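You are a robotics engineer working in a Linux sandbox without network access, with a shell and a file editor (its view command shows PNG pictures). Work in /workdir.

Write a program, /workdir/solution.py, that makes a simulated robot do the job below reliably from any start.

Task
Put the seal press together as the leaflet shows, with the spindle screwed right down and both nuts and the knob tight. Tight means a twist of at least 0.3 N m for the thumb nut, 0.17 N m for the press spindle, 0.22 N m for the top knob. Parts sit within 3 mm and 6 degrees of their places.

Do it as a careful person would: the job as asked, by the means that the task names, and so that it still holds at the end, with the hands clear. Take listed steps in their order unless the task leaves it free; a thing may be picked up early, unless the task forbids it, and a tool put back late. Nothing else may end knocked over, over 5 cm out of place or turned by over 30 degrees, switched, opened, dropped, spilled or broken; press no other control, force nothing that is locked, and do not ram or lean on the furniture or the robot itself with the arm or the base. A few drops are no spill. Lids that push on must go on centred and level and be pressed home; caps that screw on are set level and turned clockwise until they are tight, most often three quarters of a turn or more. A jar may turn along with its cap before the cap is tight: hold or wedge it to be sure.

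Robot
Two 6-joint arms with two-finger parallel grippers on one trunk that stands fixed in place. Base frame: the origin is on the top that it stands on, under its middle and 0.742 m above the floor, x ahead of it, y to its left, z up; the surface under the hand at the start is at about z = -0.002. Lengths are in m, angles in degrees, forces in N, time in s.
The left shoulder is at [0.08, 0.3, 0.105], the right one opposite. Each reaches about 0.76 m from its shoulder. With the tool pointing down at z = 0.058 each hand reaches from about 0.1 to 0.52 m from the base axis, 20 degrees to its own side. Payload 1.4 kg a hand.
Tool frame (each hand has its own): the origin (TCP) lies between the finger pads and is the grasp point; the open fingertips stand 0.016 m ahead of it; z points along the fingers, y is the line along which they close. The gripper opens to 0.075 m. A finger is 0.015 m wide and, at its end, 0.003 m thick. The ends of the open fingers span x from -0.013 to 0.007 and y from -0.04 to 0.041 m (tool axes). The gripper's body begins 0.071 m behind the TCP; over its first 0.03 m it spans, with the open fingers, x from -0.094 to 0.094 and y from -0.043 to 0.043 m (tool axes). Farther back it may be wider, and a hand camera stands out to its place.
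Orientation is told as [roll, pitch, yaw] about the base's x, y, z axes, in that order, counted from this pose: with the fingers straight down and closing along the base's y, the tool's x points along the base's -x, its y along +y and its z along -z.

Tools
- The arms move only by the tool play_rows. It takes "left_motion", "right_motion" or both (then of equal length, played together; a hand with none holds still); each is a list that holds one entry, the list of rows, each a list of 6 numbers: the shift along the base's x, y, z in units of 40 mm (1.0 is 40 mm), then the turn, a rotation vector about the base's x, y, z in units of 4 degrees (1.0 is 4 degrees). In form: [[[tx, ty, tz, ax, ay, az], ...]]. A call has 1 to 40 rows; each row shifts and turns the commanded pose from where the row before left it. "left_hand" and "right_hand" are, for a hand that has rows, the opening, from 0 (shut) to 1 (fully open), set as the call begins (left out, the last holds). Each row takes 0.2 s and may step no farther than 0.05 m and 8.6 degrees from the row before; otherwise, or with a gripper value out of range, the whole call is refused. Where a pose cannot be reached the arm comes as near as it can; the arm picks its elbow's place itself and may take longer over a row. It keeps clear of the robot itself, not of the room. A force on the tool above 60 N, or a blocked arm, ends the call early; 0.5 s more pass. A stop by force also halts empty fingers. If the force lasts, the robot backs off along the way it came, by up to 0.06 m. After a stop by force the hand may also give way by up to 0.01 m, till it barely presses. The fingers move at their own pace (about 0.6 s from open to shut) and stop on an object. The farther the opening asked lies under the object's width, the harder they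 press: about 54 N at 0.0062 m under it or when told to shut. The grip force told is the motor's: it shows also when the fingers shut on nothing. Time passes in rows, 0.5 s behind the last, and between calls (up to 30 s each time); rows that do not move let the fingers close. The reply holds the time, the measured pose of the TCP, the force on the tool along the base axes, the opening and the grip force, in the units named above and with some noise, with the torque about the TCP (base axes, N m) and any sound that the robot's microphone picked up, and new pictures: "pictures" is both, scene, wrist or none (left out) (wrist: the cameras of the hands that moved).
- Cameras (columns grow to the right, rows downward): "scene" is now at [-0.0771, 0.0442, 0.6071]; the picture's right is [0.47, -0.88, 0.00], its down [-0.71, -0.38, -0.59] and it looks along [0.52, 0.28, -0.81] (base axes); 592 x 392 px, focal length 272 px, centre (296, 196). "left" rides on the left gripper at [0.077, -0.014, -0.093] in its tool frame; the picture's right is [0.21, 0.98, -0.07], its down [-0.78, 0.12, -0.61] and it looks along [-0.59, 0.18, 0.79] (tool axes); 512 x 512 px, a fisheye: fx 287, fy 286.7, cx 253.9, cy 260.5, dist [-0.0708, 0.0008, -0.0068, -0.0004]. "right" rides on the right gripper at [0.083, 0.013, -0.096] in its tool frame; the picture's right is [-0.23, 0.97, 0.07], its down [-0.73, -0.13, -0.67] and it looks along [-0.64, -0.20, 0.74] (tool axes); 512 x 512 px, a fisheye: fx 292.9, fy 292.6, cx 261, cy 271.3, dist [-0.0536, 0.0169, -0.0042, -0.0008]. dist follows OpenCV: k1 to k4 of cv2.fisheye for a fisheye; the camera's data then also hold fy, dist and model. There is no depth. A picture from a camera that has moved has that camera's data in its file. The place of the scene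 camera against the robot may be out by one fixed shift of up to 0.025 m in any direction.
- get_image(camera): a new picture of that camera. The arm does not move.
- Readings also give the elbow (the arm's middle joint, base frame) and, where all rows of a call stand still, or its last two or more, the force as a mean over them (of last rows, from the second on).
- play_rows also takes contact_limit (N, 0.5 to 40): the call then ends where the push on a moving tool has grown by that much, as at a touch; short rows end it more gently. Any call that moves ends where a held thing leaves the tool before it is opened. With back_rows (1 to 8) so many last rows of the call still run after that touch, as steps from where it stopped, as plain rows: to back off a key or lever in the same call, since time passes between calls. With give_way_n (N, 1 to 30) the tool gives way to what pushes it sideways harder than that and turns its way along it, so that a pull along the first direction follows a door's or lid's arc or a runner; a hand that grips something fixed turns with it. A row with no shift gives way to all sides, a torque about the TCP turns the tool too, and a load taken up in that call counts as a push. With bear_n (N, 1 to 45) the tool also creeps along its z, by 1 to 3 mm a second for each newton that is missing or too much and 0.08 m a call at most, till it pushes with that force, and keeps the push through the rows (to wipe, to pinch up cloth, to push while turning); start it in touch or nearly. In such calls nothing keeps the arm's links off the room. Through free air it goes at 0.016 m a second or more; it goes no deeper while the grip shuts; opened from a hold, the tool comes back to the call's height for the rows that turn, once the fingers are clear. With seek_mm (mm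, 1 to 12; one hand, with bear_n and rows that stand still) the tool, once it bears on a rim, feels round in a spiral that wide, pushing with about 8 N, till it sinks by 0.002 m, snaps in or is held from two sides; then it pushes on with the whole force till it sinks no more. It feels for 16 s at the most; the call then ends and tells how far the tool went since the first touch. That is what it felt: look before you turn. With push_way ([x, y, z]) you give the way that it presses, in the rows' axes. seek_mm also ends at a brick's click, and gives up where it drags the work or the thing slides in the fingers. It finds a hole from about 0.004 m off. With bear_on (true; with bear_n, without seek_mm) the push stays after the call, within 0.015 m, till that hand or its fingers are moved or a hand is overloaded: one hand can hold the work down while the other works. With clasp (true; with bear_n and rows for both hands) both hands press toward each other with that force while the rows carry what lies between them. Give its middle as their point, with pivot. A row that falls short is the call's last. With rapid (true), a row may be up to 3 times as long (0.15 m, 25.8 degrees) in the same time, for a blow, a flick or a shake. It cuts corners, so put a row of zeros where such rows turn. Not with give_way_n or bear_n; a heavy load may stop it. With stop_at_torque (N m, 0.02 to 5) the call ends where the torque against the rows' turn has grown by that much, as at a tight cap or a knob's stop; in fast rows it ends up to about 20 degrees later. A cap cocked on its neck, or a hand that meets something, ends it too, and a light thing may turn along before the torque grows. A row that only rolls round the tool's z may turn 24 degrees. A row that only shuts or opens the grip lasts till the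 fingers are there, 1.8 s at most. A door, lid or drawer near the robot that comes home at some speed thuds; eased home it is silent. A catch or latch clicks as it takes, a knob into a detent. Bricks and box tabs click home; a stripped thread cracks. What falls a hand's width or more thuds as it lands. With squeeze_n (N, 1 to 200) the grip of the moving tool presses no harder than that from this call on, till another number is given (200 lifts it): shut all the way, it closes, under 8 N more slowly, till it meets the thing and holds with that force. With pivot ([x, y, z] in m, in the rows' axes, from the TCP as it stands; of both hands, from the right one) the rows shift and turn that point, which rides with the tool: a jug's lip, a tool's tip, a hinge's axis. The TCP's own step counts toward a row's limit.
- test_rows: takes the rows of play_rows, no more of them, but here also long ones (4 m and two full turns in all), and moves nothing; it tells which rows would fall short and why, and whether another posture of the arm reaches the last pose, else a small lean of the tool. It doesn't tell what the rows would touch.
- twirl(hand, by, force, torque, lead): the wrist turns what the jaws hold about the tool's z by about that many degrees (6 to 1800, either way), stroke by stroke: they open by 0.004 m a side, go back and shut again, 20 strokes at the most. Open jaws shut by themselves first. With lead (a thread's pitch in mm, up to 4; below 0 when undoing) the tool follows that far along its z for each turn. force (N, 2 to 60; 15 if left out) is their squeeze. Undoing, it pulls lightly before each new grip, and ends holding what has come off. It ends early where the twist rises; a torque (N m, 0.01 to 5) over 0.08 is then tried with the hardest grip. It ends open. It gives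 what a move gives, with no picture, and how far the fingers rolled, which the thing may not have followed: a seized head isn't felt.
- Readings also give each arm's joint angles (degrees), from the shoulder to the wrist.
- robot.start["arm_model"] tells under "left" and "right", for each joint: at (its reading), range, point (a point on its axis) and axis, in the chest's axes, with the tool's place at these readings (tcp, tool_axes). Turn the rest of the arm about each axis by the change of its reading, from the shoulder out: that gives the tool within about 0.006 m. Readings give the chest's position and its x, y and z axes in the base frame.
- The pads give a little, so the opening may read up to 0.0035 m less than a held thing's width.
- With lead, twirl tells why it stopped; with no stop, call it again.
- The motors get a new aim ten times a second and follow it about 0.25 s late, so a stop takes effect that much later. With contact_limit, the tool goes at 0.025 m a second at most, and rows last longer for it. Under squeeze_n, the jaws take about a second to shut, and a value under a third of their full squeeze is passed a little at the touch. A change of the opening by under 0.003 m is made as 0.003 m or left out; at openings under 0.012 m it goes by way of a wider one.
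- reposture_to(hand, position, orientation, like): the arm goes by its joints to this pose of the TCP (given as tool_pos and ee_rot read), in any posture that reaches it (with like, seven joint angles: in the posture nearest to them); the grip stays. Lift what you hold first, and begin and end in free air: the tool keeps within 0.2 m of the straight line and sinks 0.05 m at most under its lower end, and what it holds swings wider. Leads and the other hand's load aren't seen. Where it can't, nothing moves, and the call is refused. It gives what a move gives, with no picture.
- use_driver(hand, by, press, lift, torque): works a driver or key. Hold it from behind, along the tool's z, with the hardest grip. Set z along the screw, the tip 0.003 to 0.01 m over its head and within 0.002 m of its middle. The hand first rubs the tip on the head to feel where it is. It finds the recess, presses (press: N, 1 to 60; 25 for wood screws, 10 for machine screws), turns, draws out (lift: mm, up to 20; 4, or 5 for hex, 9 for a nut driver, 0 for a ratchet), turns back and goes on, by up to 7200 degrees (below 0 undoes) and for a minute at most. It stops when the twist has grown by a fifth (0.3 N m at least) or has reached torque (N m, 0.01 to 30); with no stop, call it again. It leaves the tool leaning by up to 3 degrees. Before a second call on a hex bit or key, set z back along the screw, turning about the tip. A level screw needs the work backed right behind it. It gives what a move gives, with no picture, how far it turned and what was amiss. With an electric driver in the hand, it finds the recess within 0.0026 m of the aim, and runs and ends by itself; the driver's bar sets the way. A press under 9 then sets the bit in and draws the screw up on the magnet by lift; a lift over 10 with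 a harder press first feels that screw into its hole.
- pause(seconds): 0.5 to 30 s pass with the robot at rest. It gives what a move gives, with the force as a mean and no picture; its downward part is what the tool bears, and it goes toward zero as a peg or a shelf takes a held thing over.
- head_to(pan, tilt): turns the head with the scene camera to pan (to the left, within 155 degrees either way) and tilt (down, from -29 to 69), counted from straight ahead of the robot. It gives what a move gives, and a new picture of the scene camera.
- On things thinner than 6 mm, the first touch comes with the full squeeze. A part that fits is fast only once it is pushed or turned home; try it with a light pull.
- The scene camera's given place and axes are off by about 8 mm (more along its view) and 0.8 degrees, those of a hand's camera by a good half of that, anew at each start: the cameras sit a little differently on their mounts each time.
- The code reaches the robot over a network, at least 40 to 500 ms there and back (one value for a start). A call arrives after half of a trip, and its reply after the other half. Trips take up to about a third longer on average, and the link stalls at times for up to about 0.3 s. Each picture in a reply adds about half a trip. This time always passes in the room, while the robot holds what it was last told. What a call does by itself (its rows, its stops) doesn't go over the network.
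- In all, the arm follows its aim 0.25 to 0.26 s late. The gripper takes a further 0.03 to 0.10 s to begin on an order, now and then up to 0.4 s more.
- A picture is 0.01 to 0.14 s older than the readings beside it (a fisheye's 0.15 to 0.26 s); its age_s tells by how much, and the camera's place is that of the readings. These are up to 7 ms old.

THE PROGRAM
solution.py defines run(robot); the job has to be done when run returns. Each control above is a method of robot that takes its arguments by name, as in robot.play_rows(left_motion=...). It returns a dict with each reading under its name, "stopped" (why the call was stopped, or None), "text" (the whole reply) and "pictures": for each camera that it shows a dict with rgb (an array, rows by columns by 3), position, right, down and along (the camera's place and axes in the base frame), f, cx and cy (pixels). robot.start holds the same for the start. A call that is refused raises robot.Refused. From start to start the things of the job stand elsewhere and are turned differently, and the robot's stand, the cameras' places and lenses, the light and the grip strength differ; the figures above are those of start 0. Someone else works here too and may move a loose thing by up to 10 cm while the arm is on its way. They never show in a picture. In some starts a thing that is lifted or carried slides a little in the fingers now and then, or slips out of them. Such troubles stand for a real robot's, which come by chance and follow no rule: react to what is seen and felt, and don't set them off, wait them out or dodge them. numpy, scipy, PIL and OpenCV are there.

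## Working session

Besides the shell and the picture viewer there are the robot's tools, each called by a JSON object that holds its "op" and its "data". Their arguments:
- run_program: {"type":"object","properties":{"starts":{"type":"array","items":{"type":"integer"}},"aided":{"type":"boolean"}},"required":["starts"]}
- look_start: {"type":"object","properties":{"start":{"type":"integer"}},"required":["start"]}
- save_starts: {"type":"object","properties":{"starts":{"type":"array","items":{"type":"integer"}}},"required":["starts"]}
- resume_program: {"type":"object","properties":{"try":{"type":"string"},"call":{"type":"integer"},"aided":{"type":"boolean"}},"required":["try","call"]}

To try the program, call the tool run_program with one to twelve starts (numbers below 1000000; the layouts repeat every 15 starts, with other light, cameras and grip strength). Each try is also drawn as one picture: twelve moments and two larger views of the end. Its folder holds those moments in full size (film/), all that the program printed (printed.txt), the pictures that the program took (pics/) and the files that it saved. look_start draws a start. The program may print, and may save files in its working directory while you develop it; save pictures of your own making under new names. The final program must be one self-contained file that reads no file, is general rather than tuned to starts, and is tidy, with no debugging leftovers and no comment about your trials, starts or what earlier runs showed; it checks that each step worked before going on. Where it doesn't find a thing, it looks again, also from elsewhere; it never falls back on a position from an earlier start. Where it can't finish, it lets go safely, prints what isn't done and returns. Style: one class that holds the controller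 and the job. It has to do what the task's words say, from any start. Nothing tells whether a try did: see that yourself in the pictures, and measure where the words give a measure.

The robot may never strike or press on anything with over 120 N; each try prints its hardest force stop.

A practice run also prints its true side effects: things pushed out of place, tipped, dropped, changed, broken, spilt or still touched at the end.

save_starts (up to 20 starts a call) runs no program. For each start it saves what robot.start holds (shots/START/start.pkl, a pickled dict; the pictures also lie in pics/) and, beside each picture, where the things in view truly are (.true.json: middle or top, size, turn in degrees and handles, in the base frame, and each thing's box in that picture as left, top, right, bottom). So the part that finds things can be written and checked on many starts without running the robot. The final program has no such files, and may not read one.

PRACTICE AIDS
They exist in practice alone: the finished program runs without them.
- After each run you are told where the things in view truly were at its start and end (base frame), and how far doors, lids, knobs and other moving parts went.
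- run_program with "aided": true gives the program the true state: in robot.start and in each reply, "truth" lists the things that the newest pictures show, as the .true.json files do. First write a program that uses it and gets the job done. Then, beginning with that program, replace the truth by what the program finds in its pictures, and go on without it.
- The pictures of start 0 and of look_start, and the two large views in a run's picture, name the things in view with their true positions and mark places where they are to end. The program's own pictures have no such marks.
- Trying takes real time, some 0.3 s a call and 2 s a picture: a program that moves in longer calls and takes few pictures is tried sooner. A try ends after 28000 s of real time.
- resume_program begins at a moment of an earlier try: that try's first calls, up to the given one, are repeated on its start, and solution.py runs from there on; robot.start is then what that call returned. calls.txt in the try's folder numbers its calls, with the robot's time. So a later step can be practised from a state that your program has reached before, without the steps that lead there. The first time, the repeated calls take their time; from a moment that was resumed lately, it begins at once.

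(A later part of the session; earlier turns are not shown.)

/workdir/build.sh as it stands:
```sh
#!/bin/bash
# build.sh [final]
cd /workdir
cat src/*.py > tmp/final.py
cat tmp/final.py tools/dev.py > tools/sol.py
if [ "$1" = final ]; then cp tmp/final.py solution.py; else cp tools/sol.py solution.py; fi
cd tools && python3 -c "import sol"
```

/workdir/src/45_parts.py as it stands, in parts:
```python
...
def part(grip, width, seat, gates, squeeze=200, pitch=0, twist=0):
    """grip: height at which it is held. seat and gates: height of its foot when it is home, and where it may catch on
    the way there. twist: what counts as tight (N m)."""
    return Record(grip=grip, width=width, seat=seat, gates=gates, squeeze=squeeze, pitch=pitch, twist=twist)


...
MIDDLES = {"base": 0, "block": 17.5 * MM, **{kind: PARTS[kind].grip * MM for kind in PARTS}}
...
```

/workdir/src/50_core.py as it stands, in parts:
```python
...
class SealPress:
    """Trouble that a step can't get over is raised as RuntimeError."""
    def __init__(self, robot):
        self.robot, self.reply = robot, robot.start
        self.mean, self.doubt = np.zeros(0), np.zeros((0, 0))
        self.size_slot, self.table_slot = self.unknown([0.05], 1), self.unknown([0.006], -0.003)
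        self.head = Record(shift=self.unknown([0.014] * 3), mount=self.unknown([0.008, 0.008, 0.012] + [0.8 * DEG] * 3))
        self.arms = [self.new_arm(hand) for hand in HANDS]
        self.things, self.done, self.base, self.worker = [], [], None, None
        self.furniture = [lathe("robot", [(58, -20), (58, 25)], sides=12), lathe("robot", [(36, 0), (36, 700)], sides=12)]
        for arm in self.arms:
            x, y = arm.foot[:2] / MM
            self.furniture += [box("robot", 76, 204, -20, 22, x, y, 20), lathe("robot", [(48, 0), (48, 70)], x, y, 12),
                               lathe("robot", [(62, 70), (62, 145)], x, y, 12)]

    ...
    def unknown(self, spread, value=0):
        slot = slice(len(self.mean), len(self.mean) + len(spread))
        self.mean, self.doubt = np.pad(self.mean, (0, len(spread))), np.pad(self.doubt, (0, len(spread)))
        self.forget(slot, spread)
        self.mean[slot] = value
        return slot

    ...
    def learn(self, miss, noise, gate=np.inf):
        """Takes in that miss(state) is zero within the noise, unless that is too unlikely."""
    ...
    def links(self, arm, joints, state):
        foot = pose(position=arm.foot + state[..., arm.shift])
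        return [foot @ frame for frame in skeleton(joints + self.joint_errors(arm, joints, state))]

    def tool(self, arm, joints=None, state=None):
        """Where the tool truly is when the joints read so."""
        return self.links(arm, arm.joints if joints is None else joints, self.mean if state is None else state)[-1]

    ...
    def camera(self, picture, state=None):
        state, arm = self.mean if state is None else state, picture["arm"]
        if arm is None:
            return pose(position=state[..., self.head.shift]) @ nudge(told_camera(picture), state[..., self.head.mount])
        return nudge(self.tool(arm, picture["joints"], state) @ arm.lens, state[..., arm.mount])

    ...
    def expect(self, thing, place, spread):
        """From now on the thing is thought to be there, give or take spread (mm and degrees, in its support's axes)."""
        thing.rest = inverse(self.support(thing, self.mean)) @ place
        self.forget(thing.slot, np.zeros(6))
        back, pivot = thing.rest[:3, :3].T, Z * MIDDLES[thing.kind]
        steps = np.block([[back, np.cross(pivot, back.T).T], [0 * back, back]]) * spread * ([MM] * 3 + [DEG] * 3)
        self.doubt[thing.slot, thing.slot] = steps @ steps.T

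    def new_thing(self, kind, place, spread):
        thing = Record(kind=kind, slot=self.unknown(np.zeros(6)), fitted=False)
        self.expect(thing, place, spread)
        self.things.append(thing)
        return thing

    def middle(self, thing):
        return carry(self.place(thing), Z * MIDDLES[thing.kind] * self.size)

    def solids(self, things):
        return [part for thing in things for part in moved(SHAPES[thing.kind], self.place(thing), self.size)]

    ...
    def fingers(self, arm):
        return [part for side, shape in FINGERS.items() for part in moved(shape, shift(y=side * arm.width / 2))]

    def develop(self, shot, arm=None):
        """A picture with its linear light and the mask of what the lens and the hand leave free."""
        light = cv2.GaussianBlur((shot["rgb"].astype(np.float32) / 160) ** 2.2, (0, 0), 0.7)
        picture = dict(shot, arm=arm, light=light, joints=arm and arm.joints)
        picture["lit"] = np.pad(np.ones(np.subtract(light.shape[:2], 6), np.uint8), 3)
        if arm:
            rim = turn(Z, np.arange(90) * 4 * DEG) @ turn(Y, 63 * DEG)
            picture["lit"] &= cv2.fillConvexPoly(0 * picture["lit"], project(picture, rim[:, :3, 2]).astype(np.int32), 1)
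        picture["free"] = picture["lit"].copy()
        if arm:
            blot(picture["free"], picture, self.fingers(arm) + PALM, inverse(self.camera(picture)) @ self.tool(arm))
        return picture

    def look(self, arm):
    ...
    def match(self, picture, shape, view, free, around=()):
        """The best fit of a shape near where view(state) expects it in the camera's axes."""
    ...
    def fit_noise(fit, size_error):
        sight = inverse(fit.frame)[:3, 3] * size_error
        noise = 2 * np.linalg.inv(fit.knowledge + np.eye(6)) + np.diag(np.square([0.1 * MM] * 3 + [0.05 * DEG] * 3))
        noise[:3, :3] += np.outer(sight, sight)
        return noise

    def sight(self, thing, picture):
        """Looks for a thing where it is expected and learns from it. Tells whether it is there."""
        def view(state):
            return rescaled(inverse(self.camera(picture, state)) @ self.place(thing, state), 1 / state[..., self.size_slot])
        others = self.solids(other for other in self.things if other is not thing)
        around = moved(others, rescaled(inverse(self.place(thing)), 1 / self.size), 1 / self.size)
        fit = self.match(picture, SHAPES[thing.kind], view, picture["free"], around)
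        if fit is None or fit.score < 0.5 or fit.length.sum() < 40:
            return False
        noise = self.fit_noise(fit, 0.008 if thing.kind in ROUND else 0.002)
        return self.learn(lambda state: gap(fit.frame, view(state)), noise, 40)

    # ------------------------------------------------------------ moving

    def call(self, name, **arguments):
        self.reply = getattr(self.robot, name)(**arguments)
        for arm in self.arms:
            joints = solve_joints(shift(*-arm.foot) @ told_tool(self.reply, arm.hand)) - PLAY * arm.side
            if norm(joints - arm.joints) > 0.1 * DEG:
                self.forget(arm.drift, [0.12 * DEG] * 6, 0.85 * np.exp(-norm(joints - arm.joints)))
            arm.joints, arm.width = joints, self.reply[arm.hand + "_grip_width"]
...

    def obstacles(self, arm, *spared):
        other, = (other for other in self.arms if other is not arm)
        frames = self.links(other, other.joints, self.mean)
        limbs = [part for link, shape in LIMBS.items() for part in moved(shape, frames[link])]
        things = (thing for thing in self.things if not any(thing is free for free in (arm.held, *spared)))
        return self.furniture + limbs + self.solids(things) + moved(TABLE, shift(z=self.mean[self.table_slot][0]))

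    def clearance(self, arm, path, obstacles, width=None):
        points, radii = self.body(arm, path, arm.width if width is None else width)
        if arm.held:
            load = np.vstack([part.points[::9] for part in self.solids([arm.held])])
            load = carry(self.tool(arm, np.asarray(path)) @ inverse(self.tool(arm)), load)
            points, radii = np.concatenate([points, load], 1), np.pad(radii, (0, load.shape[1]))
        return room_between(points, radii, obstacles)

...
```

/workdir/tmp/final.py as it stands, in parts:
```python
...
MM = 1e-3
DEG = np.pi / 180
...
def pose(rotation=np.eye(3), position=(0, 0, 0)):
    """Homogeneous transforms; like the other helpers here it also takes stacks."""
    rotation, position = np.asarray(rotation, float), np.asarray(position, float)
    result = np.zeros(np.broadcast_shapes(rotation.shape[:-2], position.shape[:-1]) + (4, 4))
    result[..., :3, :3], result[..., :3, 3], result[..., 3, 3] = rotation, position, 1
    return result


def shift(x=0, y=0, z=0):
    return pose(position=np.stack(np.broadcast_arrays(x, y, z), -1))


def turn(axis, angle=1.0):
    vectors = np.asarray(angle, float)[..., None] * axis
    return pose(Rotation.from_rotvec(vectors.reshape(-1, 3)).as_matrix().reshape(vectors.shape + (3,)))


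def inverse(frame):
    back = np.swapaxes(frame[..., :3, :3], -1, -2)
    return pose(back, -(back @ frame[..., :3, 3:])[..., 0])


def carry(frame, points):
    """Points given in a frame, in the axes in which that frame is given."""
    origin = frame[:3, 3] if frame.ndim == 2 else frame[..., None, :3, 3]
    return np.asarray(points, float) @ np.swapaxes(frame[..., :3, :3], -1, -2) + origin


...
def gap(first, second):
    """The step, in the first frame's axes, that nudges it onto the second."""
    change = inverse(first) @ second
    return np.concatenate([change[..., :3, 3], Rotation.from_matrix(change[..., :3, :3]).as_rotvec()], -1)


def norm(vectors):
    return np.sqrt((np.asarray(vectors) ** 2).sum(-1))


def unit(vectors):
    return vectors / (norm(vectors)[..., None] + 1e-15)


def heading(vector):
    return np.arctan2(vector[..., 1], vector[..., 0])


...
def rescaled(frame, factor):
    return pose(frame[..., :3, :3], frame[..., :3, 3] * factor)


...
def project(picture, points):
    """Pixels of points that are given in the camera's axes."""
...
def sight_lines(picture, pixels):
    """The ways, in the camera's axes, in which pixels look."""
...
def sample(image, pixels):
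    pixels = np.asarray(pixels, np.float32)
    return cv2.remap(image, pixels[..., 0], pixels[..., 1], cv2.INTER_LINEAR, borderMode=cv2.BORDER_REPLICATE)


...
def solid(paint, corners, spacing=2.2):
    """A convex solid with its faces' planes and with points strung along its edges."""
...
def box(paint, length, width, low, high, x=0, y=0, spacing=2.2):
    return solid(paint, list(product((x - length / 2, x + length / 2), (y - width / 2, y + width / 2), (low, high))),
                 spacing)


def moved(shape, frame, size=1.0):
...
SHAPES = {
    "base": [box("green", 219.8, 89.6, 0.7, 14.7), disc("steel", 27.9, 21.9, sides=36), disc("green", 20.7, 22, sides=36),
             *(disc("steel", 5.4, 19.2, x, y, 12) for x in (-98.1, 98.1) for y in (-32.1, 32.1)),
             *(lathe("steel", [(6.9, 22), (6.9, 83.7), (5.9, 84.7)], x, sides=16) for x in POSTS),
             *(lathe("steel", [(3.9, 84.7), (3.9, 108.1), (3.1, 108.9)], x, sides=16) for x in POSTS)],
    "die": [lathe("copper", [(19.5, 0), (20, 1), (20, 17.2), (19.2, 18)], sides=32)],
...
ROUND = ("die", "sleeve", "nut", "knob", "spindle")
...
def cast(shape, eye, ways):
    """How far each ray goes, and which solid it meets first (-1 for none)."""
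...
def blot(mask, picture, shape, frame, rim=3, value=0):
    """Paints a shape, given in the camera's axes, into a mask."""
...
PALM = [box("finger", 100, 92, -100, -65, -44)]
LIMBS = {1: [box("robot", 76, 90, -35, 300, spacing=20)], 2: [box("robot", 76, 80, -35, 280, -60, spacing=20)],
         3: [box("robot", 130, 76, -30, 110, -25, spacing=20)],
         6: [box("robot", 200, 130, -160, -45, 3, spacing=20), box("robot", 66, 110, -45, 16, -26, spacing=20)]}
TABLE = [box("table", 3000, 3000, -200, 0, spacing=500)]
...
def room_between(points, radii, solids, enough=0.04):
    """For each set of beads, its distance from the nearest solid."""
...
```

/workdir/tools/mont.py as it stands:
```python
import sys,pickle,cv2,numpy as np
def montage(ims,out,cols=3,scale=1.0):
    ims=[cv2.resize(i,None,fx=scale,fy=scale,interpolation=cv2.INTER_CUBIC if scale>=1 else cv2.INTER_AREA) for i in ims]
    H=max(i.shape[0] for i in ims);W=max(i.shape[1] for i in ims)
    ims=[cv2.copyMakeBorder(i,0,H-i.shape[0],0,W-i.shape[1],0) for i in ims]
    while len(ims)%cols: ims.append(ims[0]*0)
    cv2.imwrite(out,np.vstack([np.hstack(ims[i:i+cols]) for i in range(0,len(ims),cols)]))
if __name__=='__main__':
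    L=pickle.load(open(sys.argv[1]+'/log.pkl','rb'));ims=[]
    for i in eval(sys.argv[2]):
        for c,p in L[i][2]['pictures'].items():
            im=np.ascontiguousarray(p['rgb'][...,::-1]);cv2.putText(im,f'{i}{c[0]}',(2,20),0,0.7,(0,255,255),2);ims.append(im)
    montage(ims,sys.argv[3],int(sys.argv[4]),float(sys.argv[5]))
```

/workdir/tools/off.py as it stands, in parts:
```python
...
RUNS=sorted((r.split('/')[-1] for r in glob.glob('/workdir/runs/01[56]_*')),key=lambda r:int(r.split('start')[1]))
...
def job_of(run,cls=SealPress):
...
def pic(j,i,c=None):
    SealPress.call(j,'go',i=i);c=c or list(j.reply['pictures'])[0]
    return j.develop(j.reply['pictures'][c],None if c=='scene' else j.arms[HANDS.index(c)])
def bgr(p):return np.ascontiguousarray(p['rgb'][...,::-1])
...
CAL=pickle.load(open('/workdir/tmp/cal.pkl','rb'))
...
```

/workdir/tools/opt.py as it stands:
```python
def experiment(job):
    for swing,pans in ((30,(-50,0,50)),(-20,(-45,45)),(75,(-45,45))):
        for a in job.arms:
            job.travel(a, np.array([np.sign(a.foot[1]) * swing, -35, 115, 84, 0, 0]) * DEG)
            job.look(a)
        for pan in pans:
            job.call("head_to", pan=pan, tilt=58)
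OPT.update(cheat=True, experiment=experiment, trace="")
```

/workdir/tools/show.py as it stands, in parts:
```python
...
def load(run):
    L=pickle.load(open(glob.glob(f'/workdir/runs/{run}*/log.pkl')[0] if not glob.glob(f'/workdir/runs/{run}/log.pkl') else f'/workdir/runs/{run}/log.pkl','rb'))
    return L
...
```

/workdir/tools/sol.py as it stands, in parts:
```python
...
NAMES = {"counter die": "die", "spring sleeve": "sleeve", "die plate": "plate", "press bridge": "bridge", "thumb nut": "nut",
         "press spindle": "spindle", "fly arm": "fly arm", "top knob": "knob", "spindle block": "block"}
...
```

View /workdir/tmp/a.png

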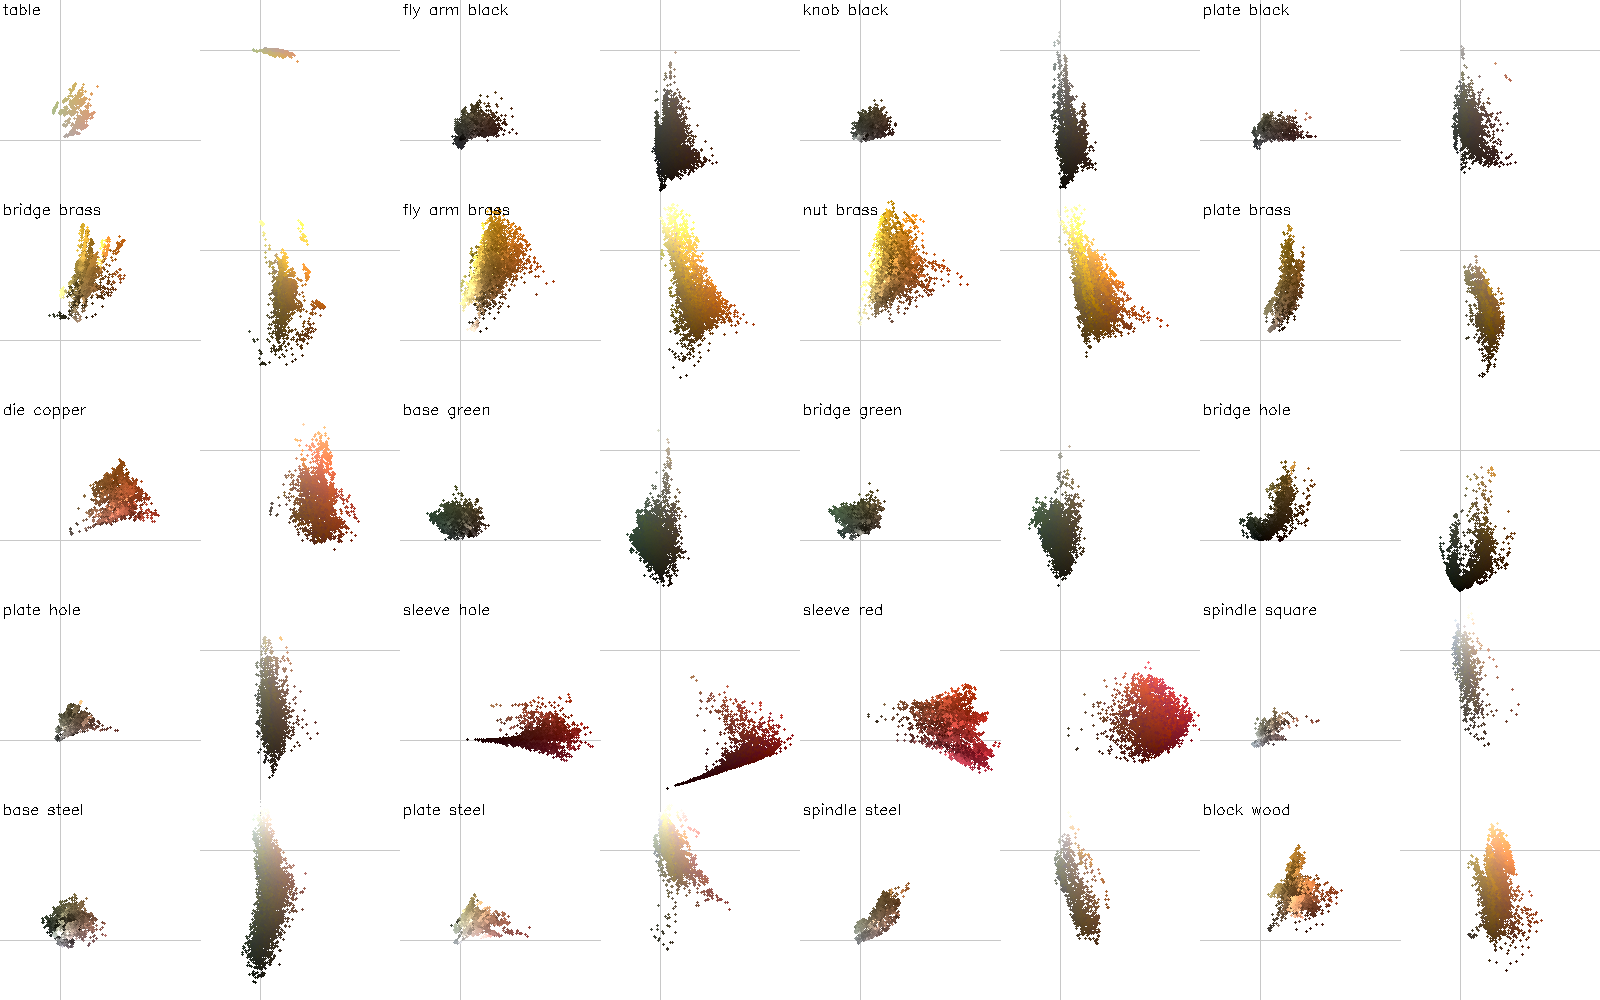

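```bash
cd /workdir && cat > src/35_detect.py <<'E'


# ---------------------------------------------------------------- colours

PAINTS = {  # logarithms of red to green, of green to blue and of brightness to the table's: their means and spreads
    "black": ((0.2, 0.25, -2.3), (0.25, 0.25, 0.6)), "hole": ((0.8, 0.3, -2.2), (1.5, 0.8, 0.8)),
    "green": ((-0.1, 0.45, -2.2), (0.22, 0.22, 0.6)), "brass": ((0.7, 1.5, -1.1), (0.35, 0.5, 0.7)),
    "copper": ((1.3, 0.95, -1.3), (0.3, 0.4, 0.7)), "red": ((2, 0.4, -1.8), (0.45, 0.5, 0.7)),
    "steel": ((0.25, 0.35, -0.6), (0.3, 0.3, 0.9)), "square": ((0.2, 0.3, -0.6), (0.3, 0.3, 0.9)),
    "wood": ((0.8, 1, -0.7), (0.25, 0.3, 0.7)),
}


def tints(light, ground):
    red, green, blue = np.moveaxis(np.log(light / ground.mean(-1, keepdims=True) + 0.03), -1, 0)
    return np.stack([red - green, green - blue, (red + green + blue) / 3], -1)


def paint_maps(picture, table, span):
    """For each paint, how much each pixel looks like it and unlike the table within span (pixels) of it."""
    filled = np.where(table[..., None], picture["rgb"], np.median(picture["rgb"][table > 0], 0).astype(np.uint8))
    ground = (cv2.medianBlur(filled, 2 * min(int(span), 120) + 1) / np.float32(160)) ** 2.2 + 1e-3
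    tint = tints(picture["light"], ground)
    odd = 1 - 0.9 * np.exp(-norm((tint - tints(ground, ground)) / np.float32([0.25, 0.3, 0.6])) ** 2)
    return {paint: odd * np.exp(-norm((tint - mean) / spread) ** 2 / 6)
            for paint, (mean, spread) in zip(PAINTS, np.float32(list(PAINTS.values())))}


def top_points(shape):
    """For each paint, some points that show it from above."""
    eye = np.array([0, 0, 10.0])
    ways = unit(np.array(list(product(np.arange(-110, 111, 2.5), np.arange(-45, 46, 2.5), [0]))) * MM - eye)
    depth, which = cast(shape, eye, ways)
    points, paints = eye + (ways * depth[:, None])[which >= 0], np.array([part.paint for part in shape])[which[which >= 0]]
    return {paint: np.random.default_rng(0).permutation(points[paints == paint])[:48] for paint in np.unique(paints)}


def paint_score(picture, maps, probes, frames):
    """How well the colours bear out each of these poses (in the camera's axes)."""
    shares = [sample(maps[paint], project(picture, carry(frames, points))).mean(1) for paint, points in probes.items()]
    return np.prod(shares, 0) ** (1 / len(shares))


def leaflet_face(across, up):
    """Points of a leaflet of width 1, from the middle of its front edge."""
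    return np.stack([across, 0.36 * up, 0.015 + 0.617 * up], -1)


def find_leaflet(picture, frame):
    """Pose and width of the leaflet, a sheet with print up to its edges that stands behind that frame and faces it."""
    tone = np.log(picture["light"] + 0.02)
    paper = cv2.morphologyEx(tone, cv2.MORPH_CLOSE, np.ones((7, 7)))
    ink = np.float32((paper - tone).mean(2) > 0.15) * picture["free"]
    ink = np.minimum(4 * cv2.GaussianBlur(ink, (0, 0), 4), 1)
    run = np.linspace(-0.47, 0.47, 12)
    rim = np.vstack([np.c_[run, 0 * run + side][:, ::order] for side in (-0.5, 0.5) for order in (1, -1)])
    marks = leaflet_face(*np.vstack([rim * scale + [0, 0.5] for scale in (0.5, 0.8, 1.15, 0.985, 1.015)]).T)
    random, span = np.random.default_rng(0), np.array([0.3, 0.12, 15 * DEG, 0.07])
    guesses = random.uniform(-1, 1, (10000, 4))
    for spread in 0.15 * 0.8 ** np.arange(12):
        x, y, spin, width = ([0, 0.24, 0, 0.42] + span * guesses.clip(-1, 1)).T
        poses = shift(x, y) @ turn(Z, spin)
        pixels = project(picture, carry(frame @ poses, marks * width[:, None, None]))
        inks, tones = sample(ink, pixels).reshape(-1, 5, len(rim)), sample(paper, pixels).reshape(-1, 5, len(rim), 3)
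        edge = np.minimum(norm(tones[:, 3] - tones[:, 4]), 1) ** 0.5 * sample(picture["free"], pixels[:, -len(rim):])
        order = np.argsort(-(inks[:, 0] + inks[:, 1] - inks[:, 2] + 2 * edge).mean(1))[:100]
        guesses = np.vstack([guesses[order], guesses[order.repeat(20)] + spread * random.normal(size=(2000, 4))])
    return poses[order[0]], width[order[0]]
E
cat > src/60_find.py <<'E'

    # ------------------------------------------------------------ finding things

    def open_table(self, picture):
        """The mask of where the picture shows the table, or things on it that aren't known yet."""
        mask, eye = picture["free"].copy(), self.camera(picture)
        rows, columns = np.nonzero(mask)
        ways = sight_lines(picture, np.c_[columns, rows]) @ eye[:3, :3].T
        mask[rows, columns] = self.within_reach(eye[:3, 3] - ways * eye[2, 3] / np.minimum(ways[:, 2:], -1e-3))
        blot(mask, picture, self.furniture + self.leaflet, inverse(eye), 2)
        return blot(mask, picture, self.solids(self.things), inverse(eye), 1)

    def within_reach(self, points):
        near = np.min([norm(points[:, :2] - arm.foot[:2]) for arm in self.arms], 0) < 0.9
        walled = [(points @ wall.planes[:, :3].T + wall.planes[:, 3]).max(1) < 0 for wall in self.walls]
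        return near & (points[:, 0] > -0.12) & ~np.any(walled, 0)

    def resting(self, kind, face, points, spins):
        """Poses of a thing that lies on that face with its middle over these points."""
        rest = turn(Y, face * DEG) @ shift(z=-MIDDLES[kind] * self.size)
        height = self.mean[self.table_slot][0] - min(part.corners[:, 2].min() for part in moved(SHAPES[kind], rest, self.size))
        height += 5.5 * self.mm * (kind == "spindle" and face == 0)
        if kind != "base":
            on_base = (np.abs(carry(inverse(self.place(self.base)), points)[:, :2]) < np.array([110, 45]) * self.mm).all(1)
            height = height + 14.7 * self.mm * on_base
        return shift(points[:, 0], points[:, 1], height) @ turn(Z, spins) @ rest

    def guesses(self, thing, picture, maps, points):
        """The few places where the colours look most like the thing, with a way to score a pose by them."""
        for face in FACES.get(thing.kind, (0,)):
            lean = turn(Y, face * DEG)
            probes = {paint: carry(inverse(lean), tops) for paint, tops in top_points(moved(SHAPES[thing.kind], lean)).items()}

            def score(places):
                return paint_score(picture, maps, probes, rescaled(inverse(self.camera(picture)) @ places, 1 / self.size))
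            middle = min(((norm((lean[:3, :3] @ (point - Z * MIDDLES[thing.kind]))[:2]), paint, point[None])
                          for paint in probes for point in probes[paint]), key=lambda entry: entry[0])
            frames = rescaled(inverse(self.camera(picture)) @ self.resting(thing.kind, face, points, 0), 1 / self.size)
            hint = paint_score(picture, maps, dict([middle[1:]]), frames)
            likely = points[np.argsort(-hint)[:min(1500, np.count_nonzero(hint > 0.15))]]
            if not len(likely):
                continue
            spins = [0] if thing.kind in ROUND and face != 90 else np.arange(0, 360 if face else 180, 7.5) * DEG
            scores = np.array([score(self.resting(thing.kind, face, likely, spin)) for spin in spins])
            for _ in range(4):
                spin, index = np.unravel_index(scores.argmax(), scores.shape)
                if scores[spin, index] > 0.25:
                    yield self.resting(thing.kind, face, likely[[index]], spins[spin])[0], probes
                scores[:, norm(likely - likely[index]) < 0.025] = 0

    def judge(self, thing, picture, maps, free, place, probes):
        """How strongly the picture shows the thing near that place (0 if it doesn't), and just where."""
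        self.expect(thing, place, (5, 5, 3, 1.5, 1.5, 6))
        view, known = self.view_of(thing, picture), np.arange(len(self.mean))
        own = (known >= thing.slot.start) & (known < thing.slot.stop) | (known == self.size_slot.start)
        fit = self.match(picture, SHAPES[thing.kind], lambda state: view(np.where(own, state, self.mean)), free)
        if fit is None:
            return 0, place
        colour = paint_score(picture, maps, probes, fit.frame[None])[0]
        self.verdict = fit, colour
        sound = fit.score > 0.55 and fit.shown > 0.6 and fit.length.sum() > 20 and colour > 0.3
        found = self.camera(picture) @ rescaled(fit.frame, self.size)
        sight = found[:3, 3] - self.camera(picture)[:3, 3]
        spin = heading((found @ inverse(place))[:, 0])
        return (sound * fit.score ** 2 * colour * fit.length.sum() ** 0.5,
                pose((turn(Z, spin) @ place)[:3, :3], found[:3, 3] + sight * (place - found)[2, 3] / sight[2]))

    def discover(self, picture):
        """Looks for the missing things in a picture, the large ones first."""
        free, eye = self.open_table(picture), self.camera(picture)
        if free.sum() < 2000:
            return
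        maps = paint_maps(picture, free, 0.08 * picture["f"] / eye[2, 3])
        points = np.array(list(product(np.arange(-0.1, 0.95, 0.004), np.arange(-0.9, 0.9, 0.004), [0.015])))
        hints = cv2.dilate(np.max(list(maps.values()), 0) * free, np.ones((5, 5)))
        pixels = project(picture, carry(inverse(eye), points)).round().astype(int).clip(0, np.subtract(free.shape[::-1], 1))
        hints = hints[pixels[:, 1], pixels[:, 0]]
        points = points[np.argsort(-hints)[:np.clip(np.count_nonzero(hints > 0.25), 1, 30000)]]
        for thing in sorted(self.missing, key=lambda thing: KIT.index(thing.kind)):
            maps = {paint: values * free for paint, values in maps.items()}
            trials = [self.judge(thing, picture, maps, free, *guess) for guess in self.guesses(thing, picture, maps, points)]
            merit, place = max(trials, key=lambda trial: trial[0], default=(0, None))
            if merit:
                self.welcome(thing, place, picture)
                blot(free, picture, self.solids([thing]), inverse(self.camera(picture)), 1)

    def welcome(self, thing, place, picture):
        """Takes a thing as found, and gives up smaller ones that were only a piece of it."""
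        self.expect(thing, place, (30, 30, 0, 0, 0, 5) if thing is self.base else (12, 12, 0.5, 0.5, 0.5, 4))
        self.sight(thing, picture)
        for other in list(self.things):
            if (KIT.index(other.kind) > KIT.index(thing.kind) and not other.fitted
                    and room_between(self.middle(other)[None, None], 0, self.solids([thing]))[0] < 0.003):
                self.lose(other)
        self.missing = [other for other in self.missing if other is not thing]
        self.things.append(thing)

    def lose(self, thing):
        self.things = [other for other in self.things if other is not thing]
        self.missing = [other for other in self.missing if other is not thing] + [thing]
        thing.fitted = False

    def place_leaflet(self, picture):
        """Finds the leaflet, and takes the room behind it as walled off."""
        base = self.place(self.base)
        base = base @ turn(Z, np.pi * (base[:2, 1] @ (base - self.camera(picture))[:2, 3] < 0))
        front, width = find_leaflet(picture, inverse(self.camera(picture)) @ base)
        corners = [(x, y, z) for x in (-500, 500) for y, z in ((0, 0), (0, 15), (360, 632), (460, 0))]
        self.leaflet = moved([solid("paper", corners, 40)], base @ front, width)
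        self.walls = moved([box("wall", 4000, 2000, -100, 1500, 0, 1000, 500)], base @ shift(y=front[1, 3] + 0.45 * width))
E
python3 - <<'E'
p='/workdir/src/50_core.py';s=open(p).read()
s=s.replace('''        self.things, self.done, self.base, self.worker = [], [], None, None
''','''        self.missing = [Record(kind=kind, slot=self.unknown(np.zeros(6)), fitted=False) for kind in KIT]
        self.base, self.worker = self.missing[0], None
        self.things, self.done, self.leaflet, self.walls = [], [], [], []
''')
a=s.index("    def new_thing(");b=s.index("    def middle(")
s=s[:a]+s[b:]
s=s.replace('''        picture["free"] = picture["lit"].copy()
        if arm:
            blot(picture["free"], picture, self.fingers(arm) + PALM, inverse(self.camera(picture)) @ self.tool(arm))
        return picture''','''        picture["free"] = picture["lit"].copy()
        for other in self.arms:
            shape = moved(self.fingers(arm) + PALM, self.tool(arm)) if other is arm else self.limbs(other)
            blot(picture["free"], picture, shape, inverse(self.camera(picture)))
        return picture''')
s=s.replace('''    def develop(self''','''    def limbs(self, arm):
        frames = self.links(arm, arm.joints, self.mean)
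        return [part for link, shape in LIMBS.items() for part in moved(shape, frames[link])]

    def develop(self''')
a=s.index("    def sight(self");b=s.index("    # ------------------------------------------------------------ moving")
s=s[:a]+'''    def view_of(self, thing, picture):
        """For a state, the pose in the camera's axes that a thing of size 1 would need to look like this one."""
        return lambda state: rescaled(inverse(self.camera(picture, state)) @ self.place(thing, state), 1 / state[..., self.size_slot])

    def sight(self, thing, picture):
        """Looks for a thing where it is expected and learns from it. Tells whether it is there, or None if it is hidden."""
        view, others = self.view_of(thing, picture), self.solids(other for other in self.things if other is not thing)
        around = moved(others + self.leaflet, rescaled(inverse(self.place(thing)), 1 / self.size), 1 / self.size)
        fit = self.match(picture, SHAPES[thing.kind], view, picture["free"], around)
        if fit is None or fit.length.sum() < (40 if picture["arm"] else 20):
            return None
        noise = self.fit_noise(fit, 0.008 if thing.kind in ROUND else 0.002)
        return bool(fit.score > 0.5) and self.learn(lambda state: gap(fit.frame, view(state)), noise, 40)

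'''+s[b:]
a=s.index("    def obstacles(");b=s.index("    def clearance(")
s=s[:a]+'''    def obstacles(self, arm, *spared):
        """The solids that an arm has to keep off; the table is the last."""
        things = (thing for thing in self.things if not any(thing is free for free in (arm.held, *spared)))
        return [*self.furniture, *self.leaflet, *self.walls, *self.limbs(self.other(arm)), *self.solids(things),
                *moved(TABLE, shift(z=self.mean[self.table_slot][0]))]

    def other(self, arm):
        return self.arms[arm is self.arms[0]]

'''+s[b:]
open(p,'w').write(s)
p='/workdir/src/45_parts.py';s=open(p).read()
s=s.replace('HOSTS =','''KIT = ("base", "bridge", "fly arm", "plate", "block", "spindle", "die", "sleeve", "sleeve", "knob", "nut", "nut")
FACES = {"spindle": (0, 90), "sleeve": (0, 90), "knob": (0, 90), "nut": (0, 90, 180)}  # how far it may lie tipped over
HOSTS =''')
open(p,'w').write(s)
E
echo 'OPT.update()' > tools/opt.py; ./build.sh; cd tools; cat > f1.py <<'E'
# detector on single pictures: true and false candidates
from off import *
class D(SealPress):
    def judge(s,thing,*a):
        s.verdict=None;m,P=super().judge(thing,*a)
        if s.verdict:
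            f,c=s.verdict;mid=carry(P,Z*MIDDLES[thing.kind]);face=round(np.arccos(P[2,2].clip(-1,1))/DEG)
            d,t=min(((norm((mid-t['centre'])[:2]),t) for t in s.T),key=lambda x:x[0])
            s.rows.append(dict(kind=thing.kind,face=face,m=m,sc=f.score,col=c,sh=f.shown,len=f.length.sum(),d=d,near=NAMES.get(t['name'],t['name']),
                ok=d<.035 and NAMES.get(t['name'],t['name'])==thing.kind and (abs(t['tilt']-face)<20 or thing.kind=='block'),px=f.pixels.mean(0),tag=s.tag))
        return m,P
rows=[];ims=[]
for run in RUNS:
    j,L,T=job_of(run,D);j.rows=rows;B=SealPress.place(known(run)[0],CAL[run]['base']) if 0 else None
    k=known(run)[0];B=k.place(k.base);j.T=T+[dict(name='base',centre=B[:3,3],tilt=0)];j.tag=(run,6)
    t0=time.time();p=pic(j,6);rest=j.missing[1:];j.missing=j.missing[:1];j.discover(p);j.missing=rest
    if not j.things:print(run,'NO BASE');continue
    j.learn(lambda st:np.concatenate([j.place(j.base,st)[...,:3,3]-B[:3,3],st[...,j.size_slot]-k.size],-1),np.eye(4)*.002**2)
    j.place_leaflet(p);j.discover(p)
    bad=[(t.kind,j.middle(t).round(2)) for t in j.things[1:] if not any(NAMES.get(u['name'])==t.kind and norm((j.middle(t)-u['centre'])[:2])<.03 and (abs(u['tilt']-np.arccos(j.place(t)[2,2].clip(-1,1))/DEG)<20 or t.kind=='block') for u in T)]
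    print(run,'missing',[t.kind for t in j.missing],'bad',bad,'%.1fs'%(time.time()-t0),flush=True)
pickle.dump(rows,open('../tmp/rows.pkl','wb'))
E
python3 f1.py
```

```text
015_start0 NO BASE
015_start1 NO BASE
015_start2 NO BASE
015_start3 NO BASE
015_start5 NO BASE
015_start6 NO BASE
015_start7 NO BASE
015_start8 NO BASE
015_start9 NO BASE
015_start10 NO BASE
015_start11 NO BASE
015_start12 NO BASE
016_start13 NO BASE
016_start14 NO BASE/workdir/tools/sol.py:364: RuntimeWarning: invalid value encountered in multiply
  points, paints = eye + (ways * depth[:, None])[which >= 0], np.array([part.paint for part in shape])[which[which >= 0]]
```

```bash
cd /workdir/tools; sed -i 's/eye + (ways \* depth\[:, None\])\[which >= 0\], np/eye + ways[which >= 0] * depth[which >= 0, None], np/' ../src/35_detect.py; ../build.sh; python3 - <<'E'
from off import *
print(pickle.load(open('../tmp/rows.pkl','rb'))[:3])
j,L,T=job_of(RUNS[0]);p=pic(j,6);free=j.open_table(p);print(free.sum(),p['free'].sum())
maps=paint_maps(p,free,36) if free.sum() else {}
montage([bgr(p)*p['free'][...,None],bgr(p)*free[...,None]]+[cv2.putText(cv2.cvtColor((m*255).astype(np.uint8),8),n,(2,20),0,.7,(0,255,255)) for n,m in maps.items() if n not in('square','hole')],'/workdir/tmp/a.png',3)
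E
```

```text
[{'kind': 'base', 'face': 0, 'm': np.float64(0.0), 'sc': np.float64(0.34152220564612856), 'col': np.float32(0.3568773), 'sh': np.float64(0.9090597499595566), 'len': np.float64(351.1819953450181), 'd': np.float64(0.04505727128202197), 'near': 'bridge', 'ok': np.False_, 'px': array([130.44, 101.24]), 'tag': ('015_start0', 6)}, {'kind': 'base', 'face': 0, 'm': np.float64(0.0), 'sc': np.float64(0.2440532232561091), 'col': np.float32(0.32024834), 'sh': np.float64(0.9990939194786931), 'len': np.float64(379.7655797106695), 'd': np.float64(0.029648565882632972), 'near': 'bridge', 'ok': False, 'px': array([122.26, 112.74]), 'tag': ('015_start0', 6)}, {'kind': 'base', 'face': 0, 'm': np.float64(0.0), 'sc': np.float64(0.2943724062417688), 'col': np.float32(0.3838098), 'sh': np.float64(0.9839932828343069), 'len': np.float64(369.84185792845346), 'd': np.float64(0.013731856216783331), 'near': 'bridge', 'ok': False, 'px': array([128.87, 106.46]), 'tag': ('015_start0', 6)}]
62773 154058
```

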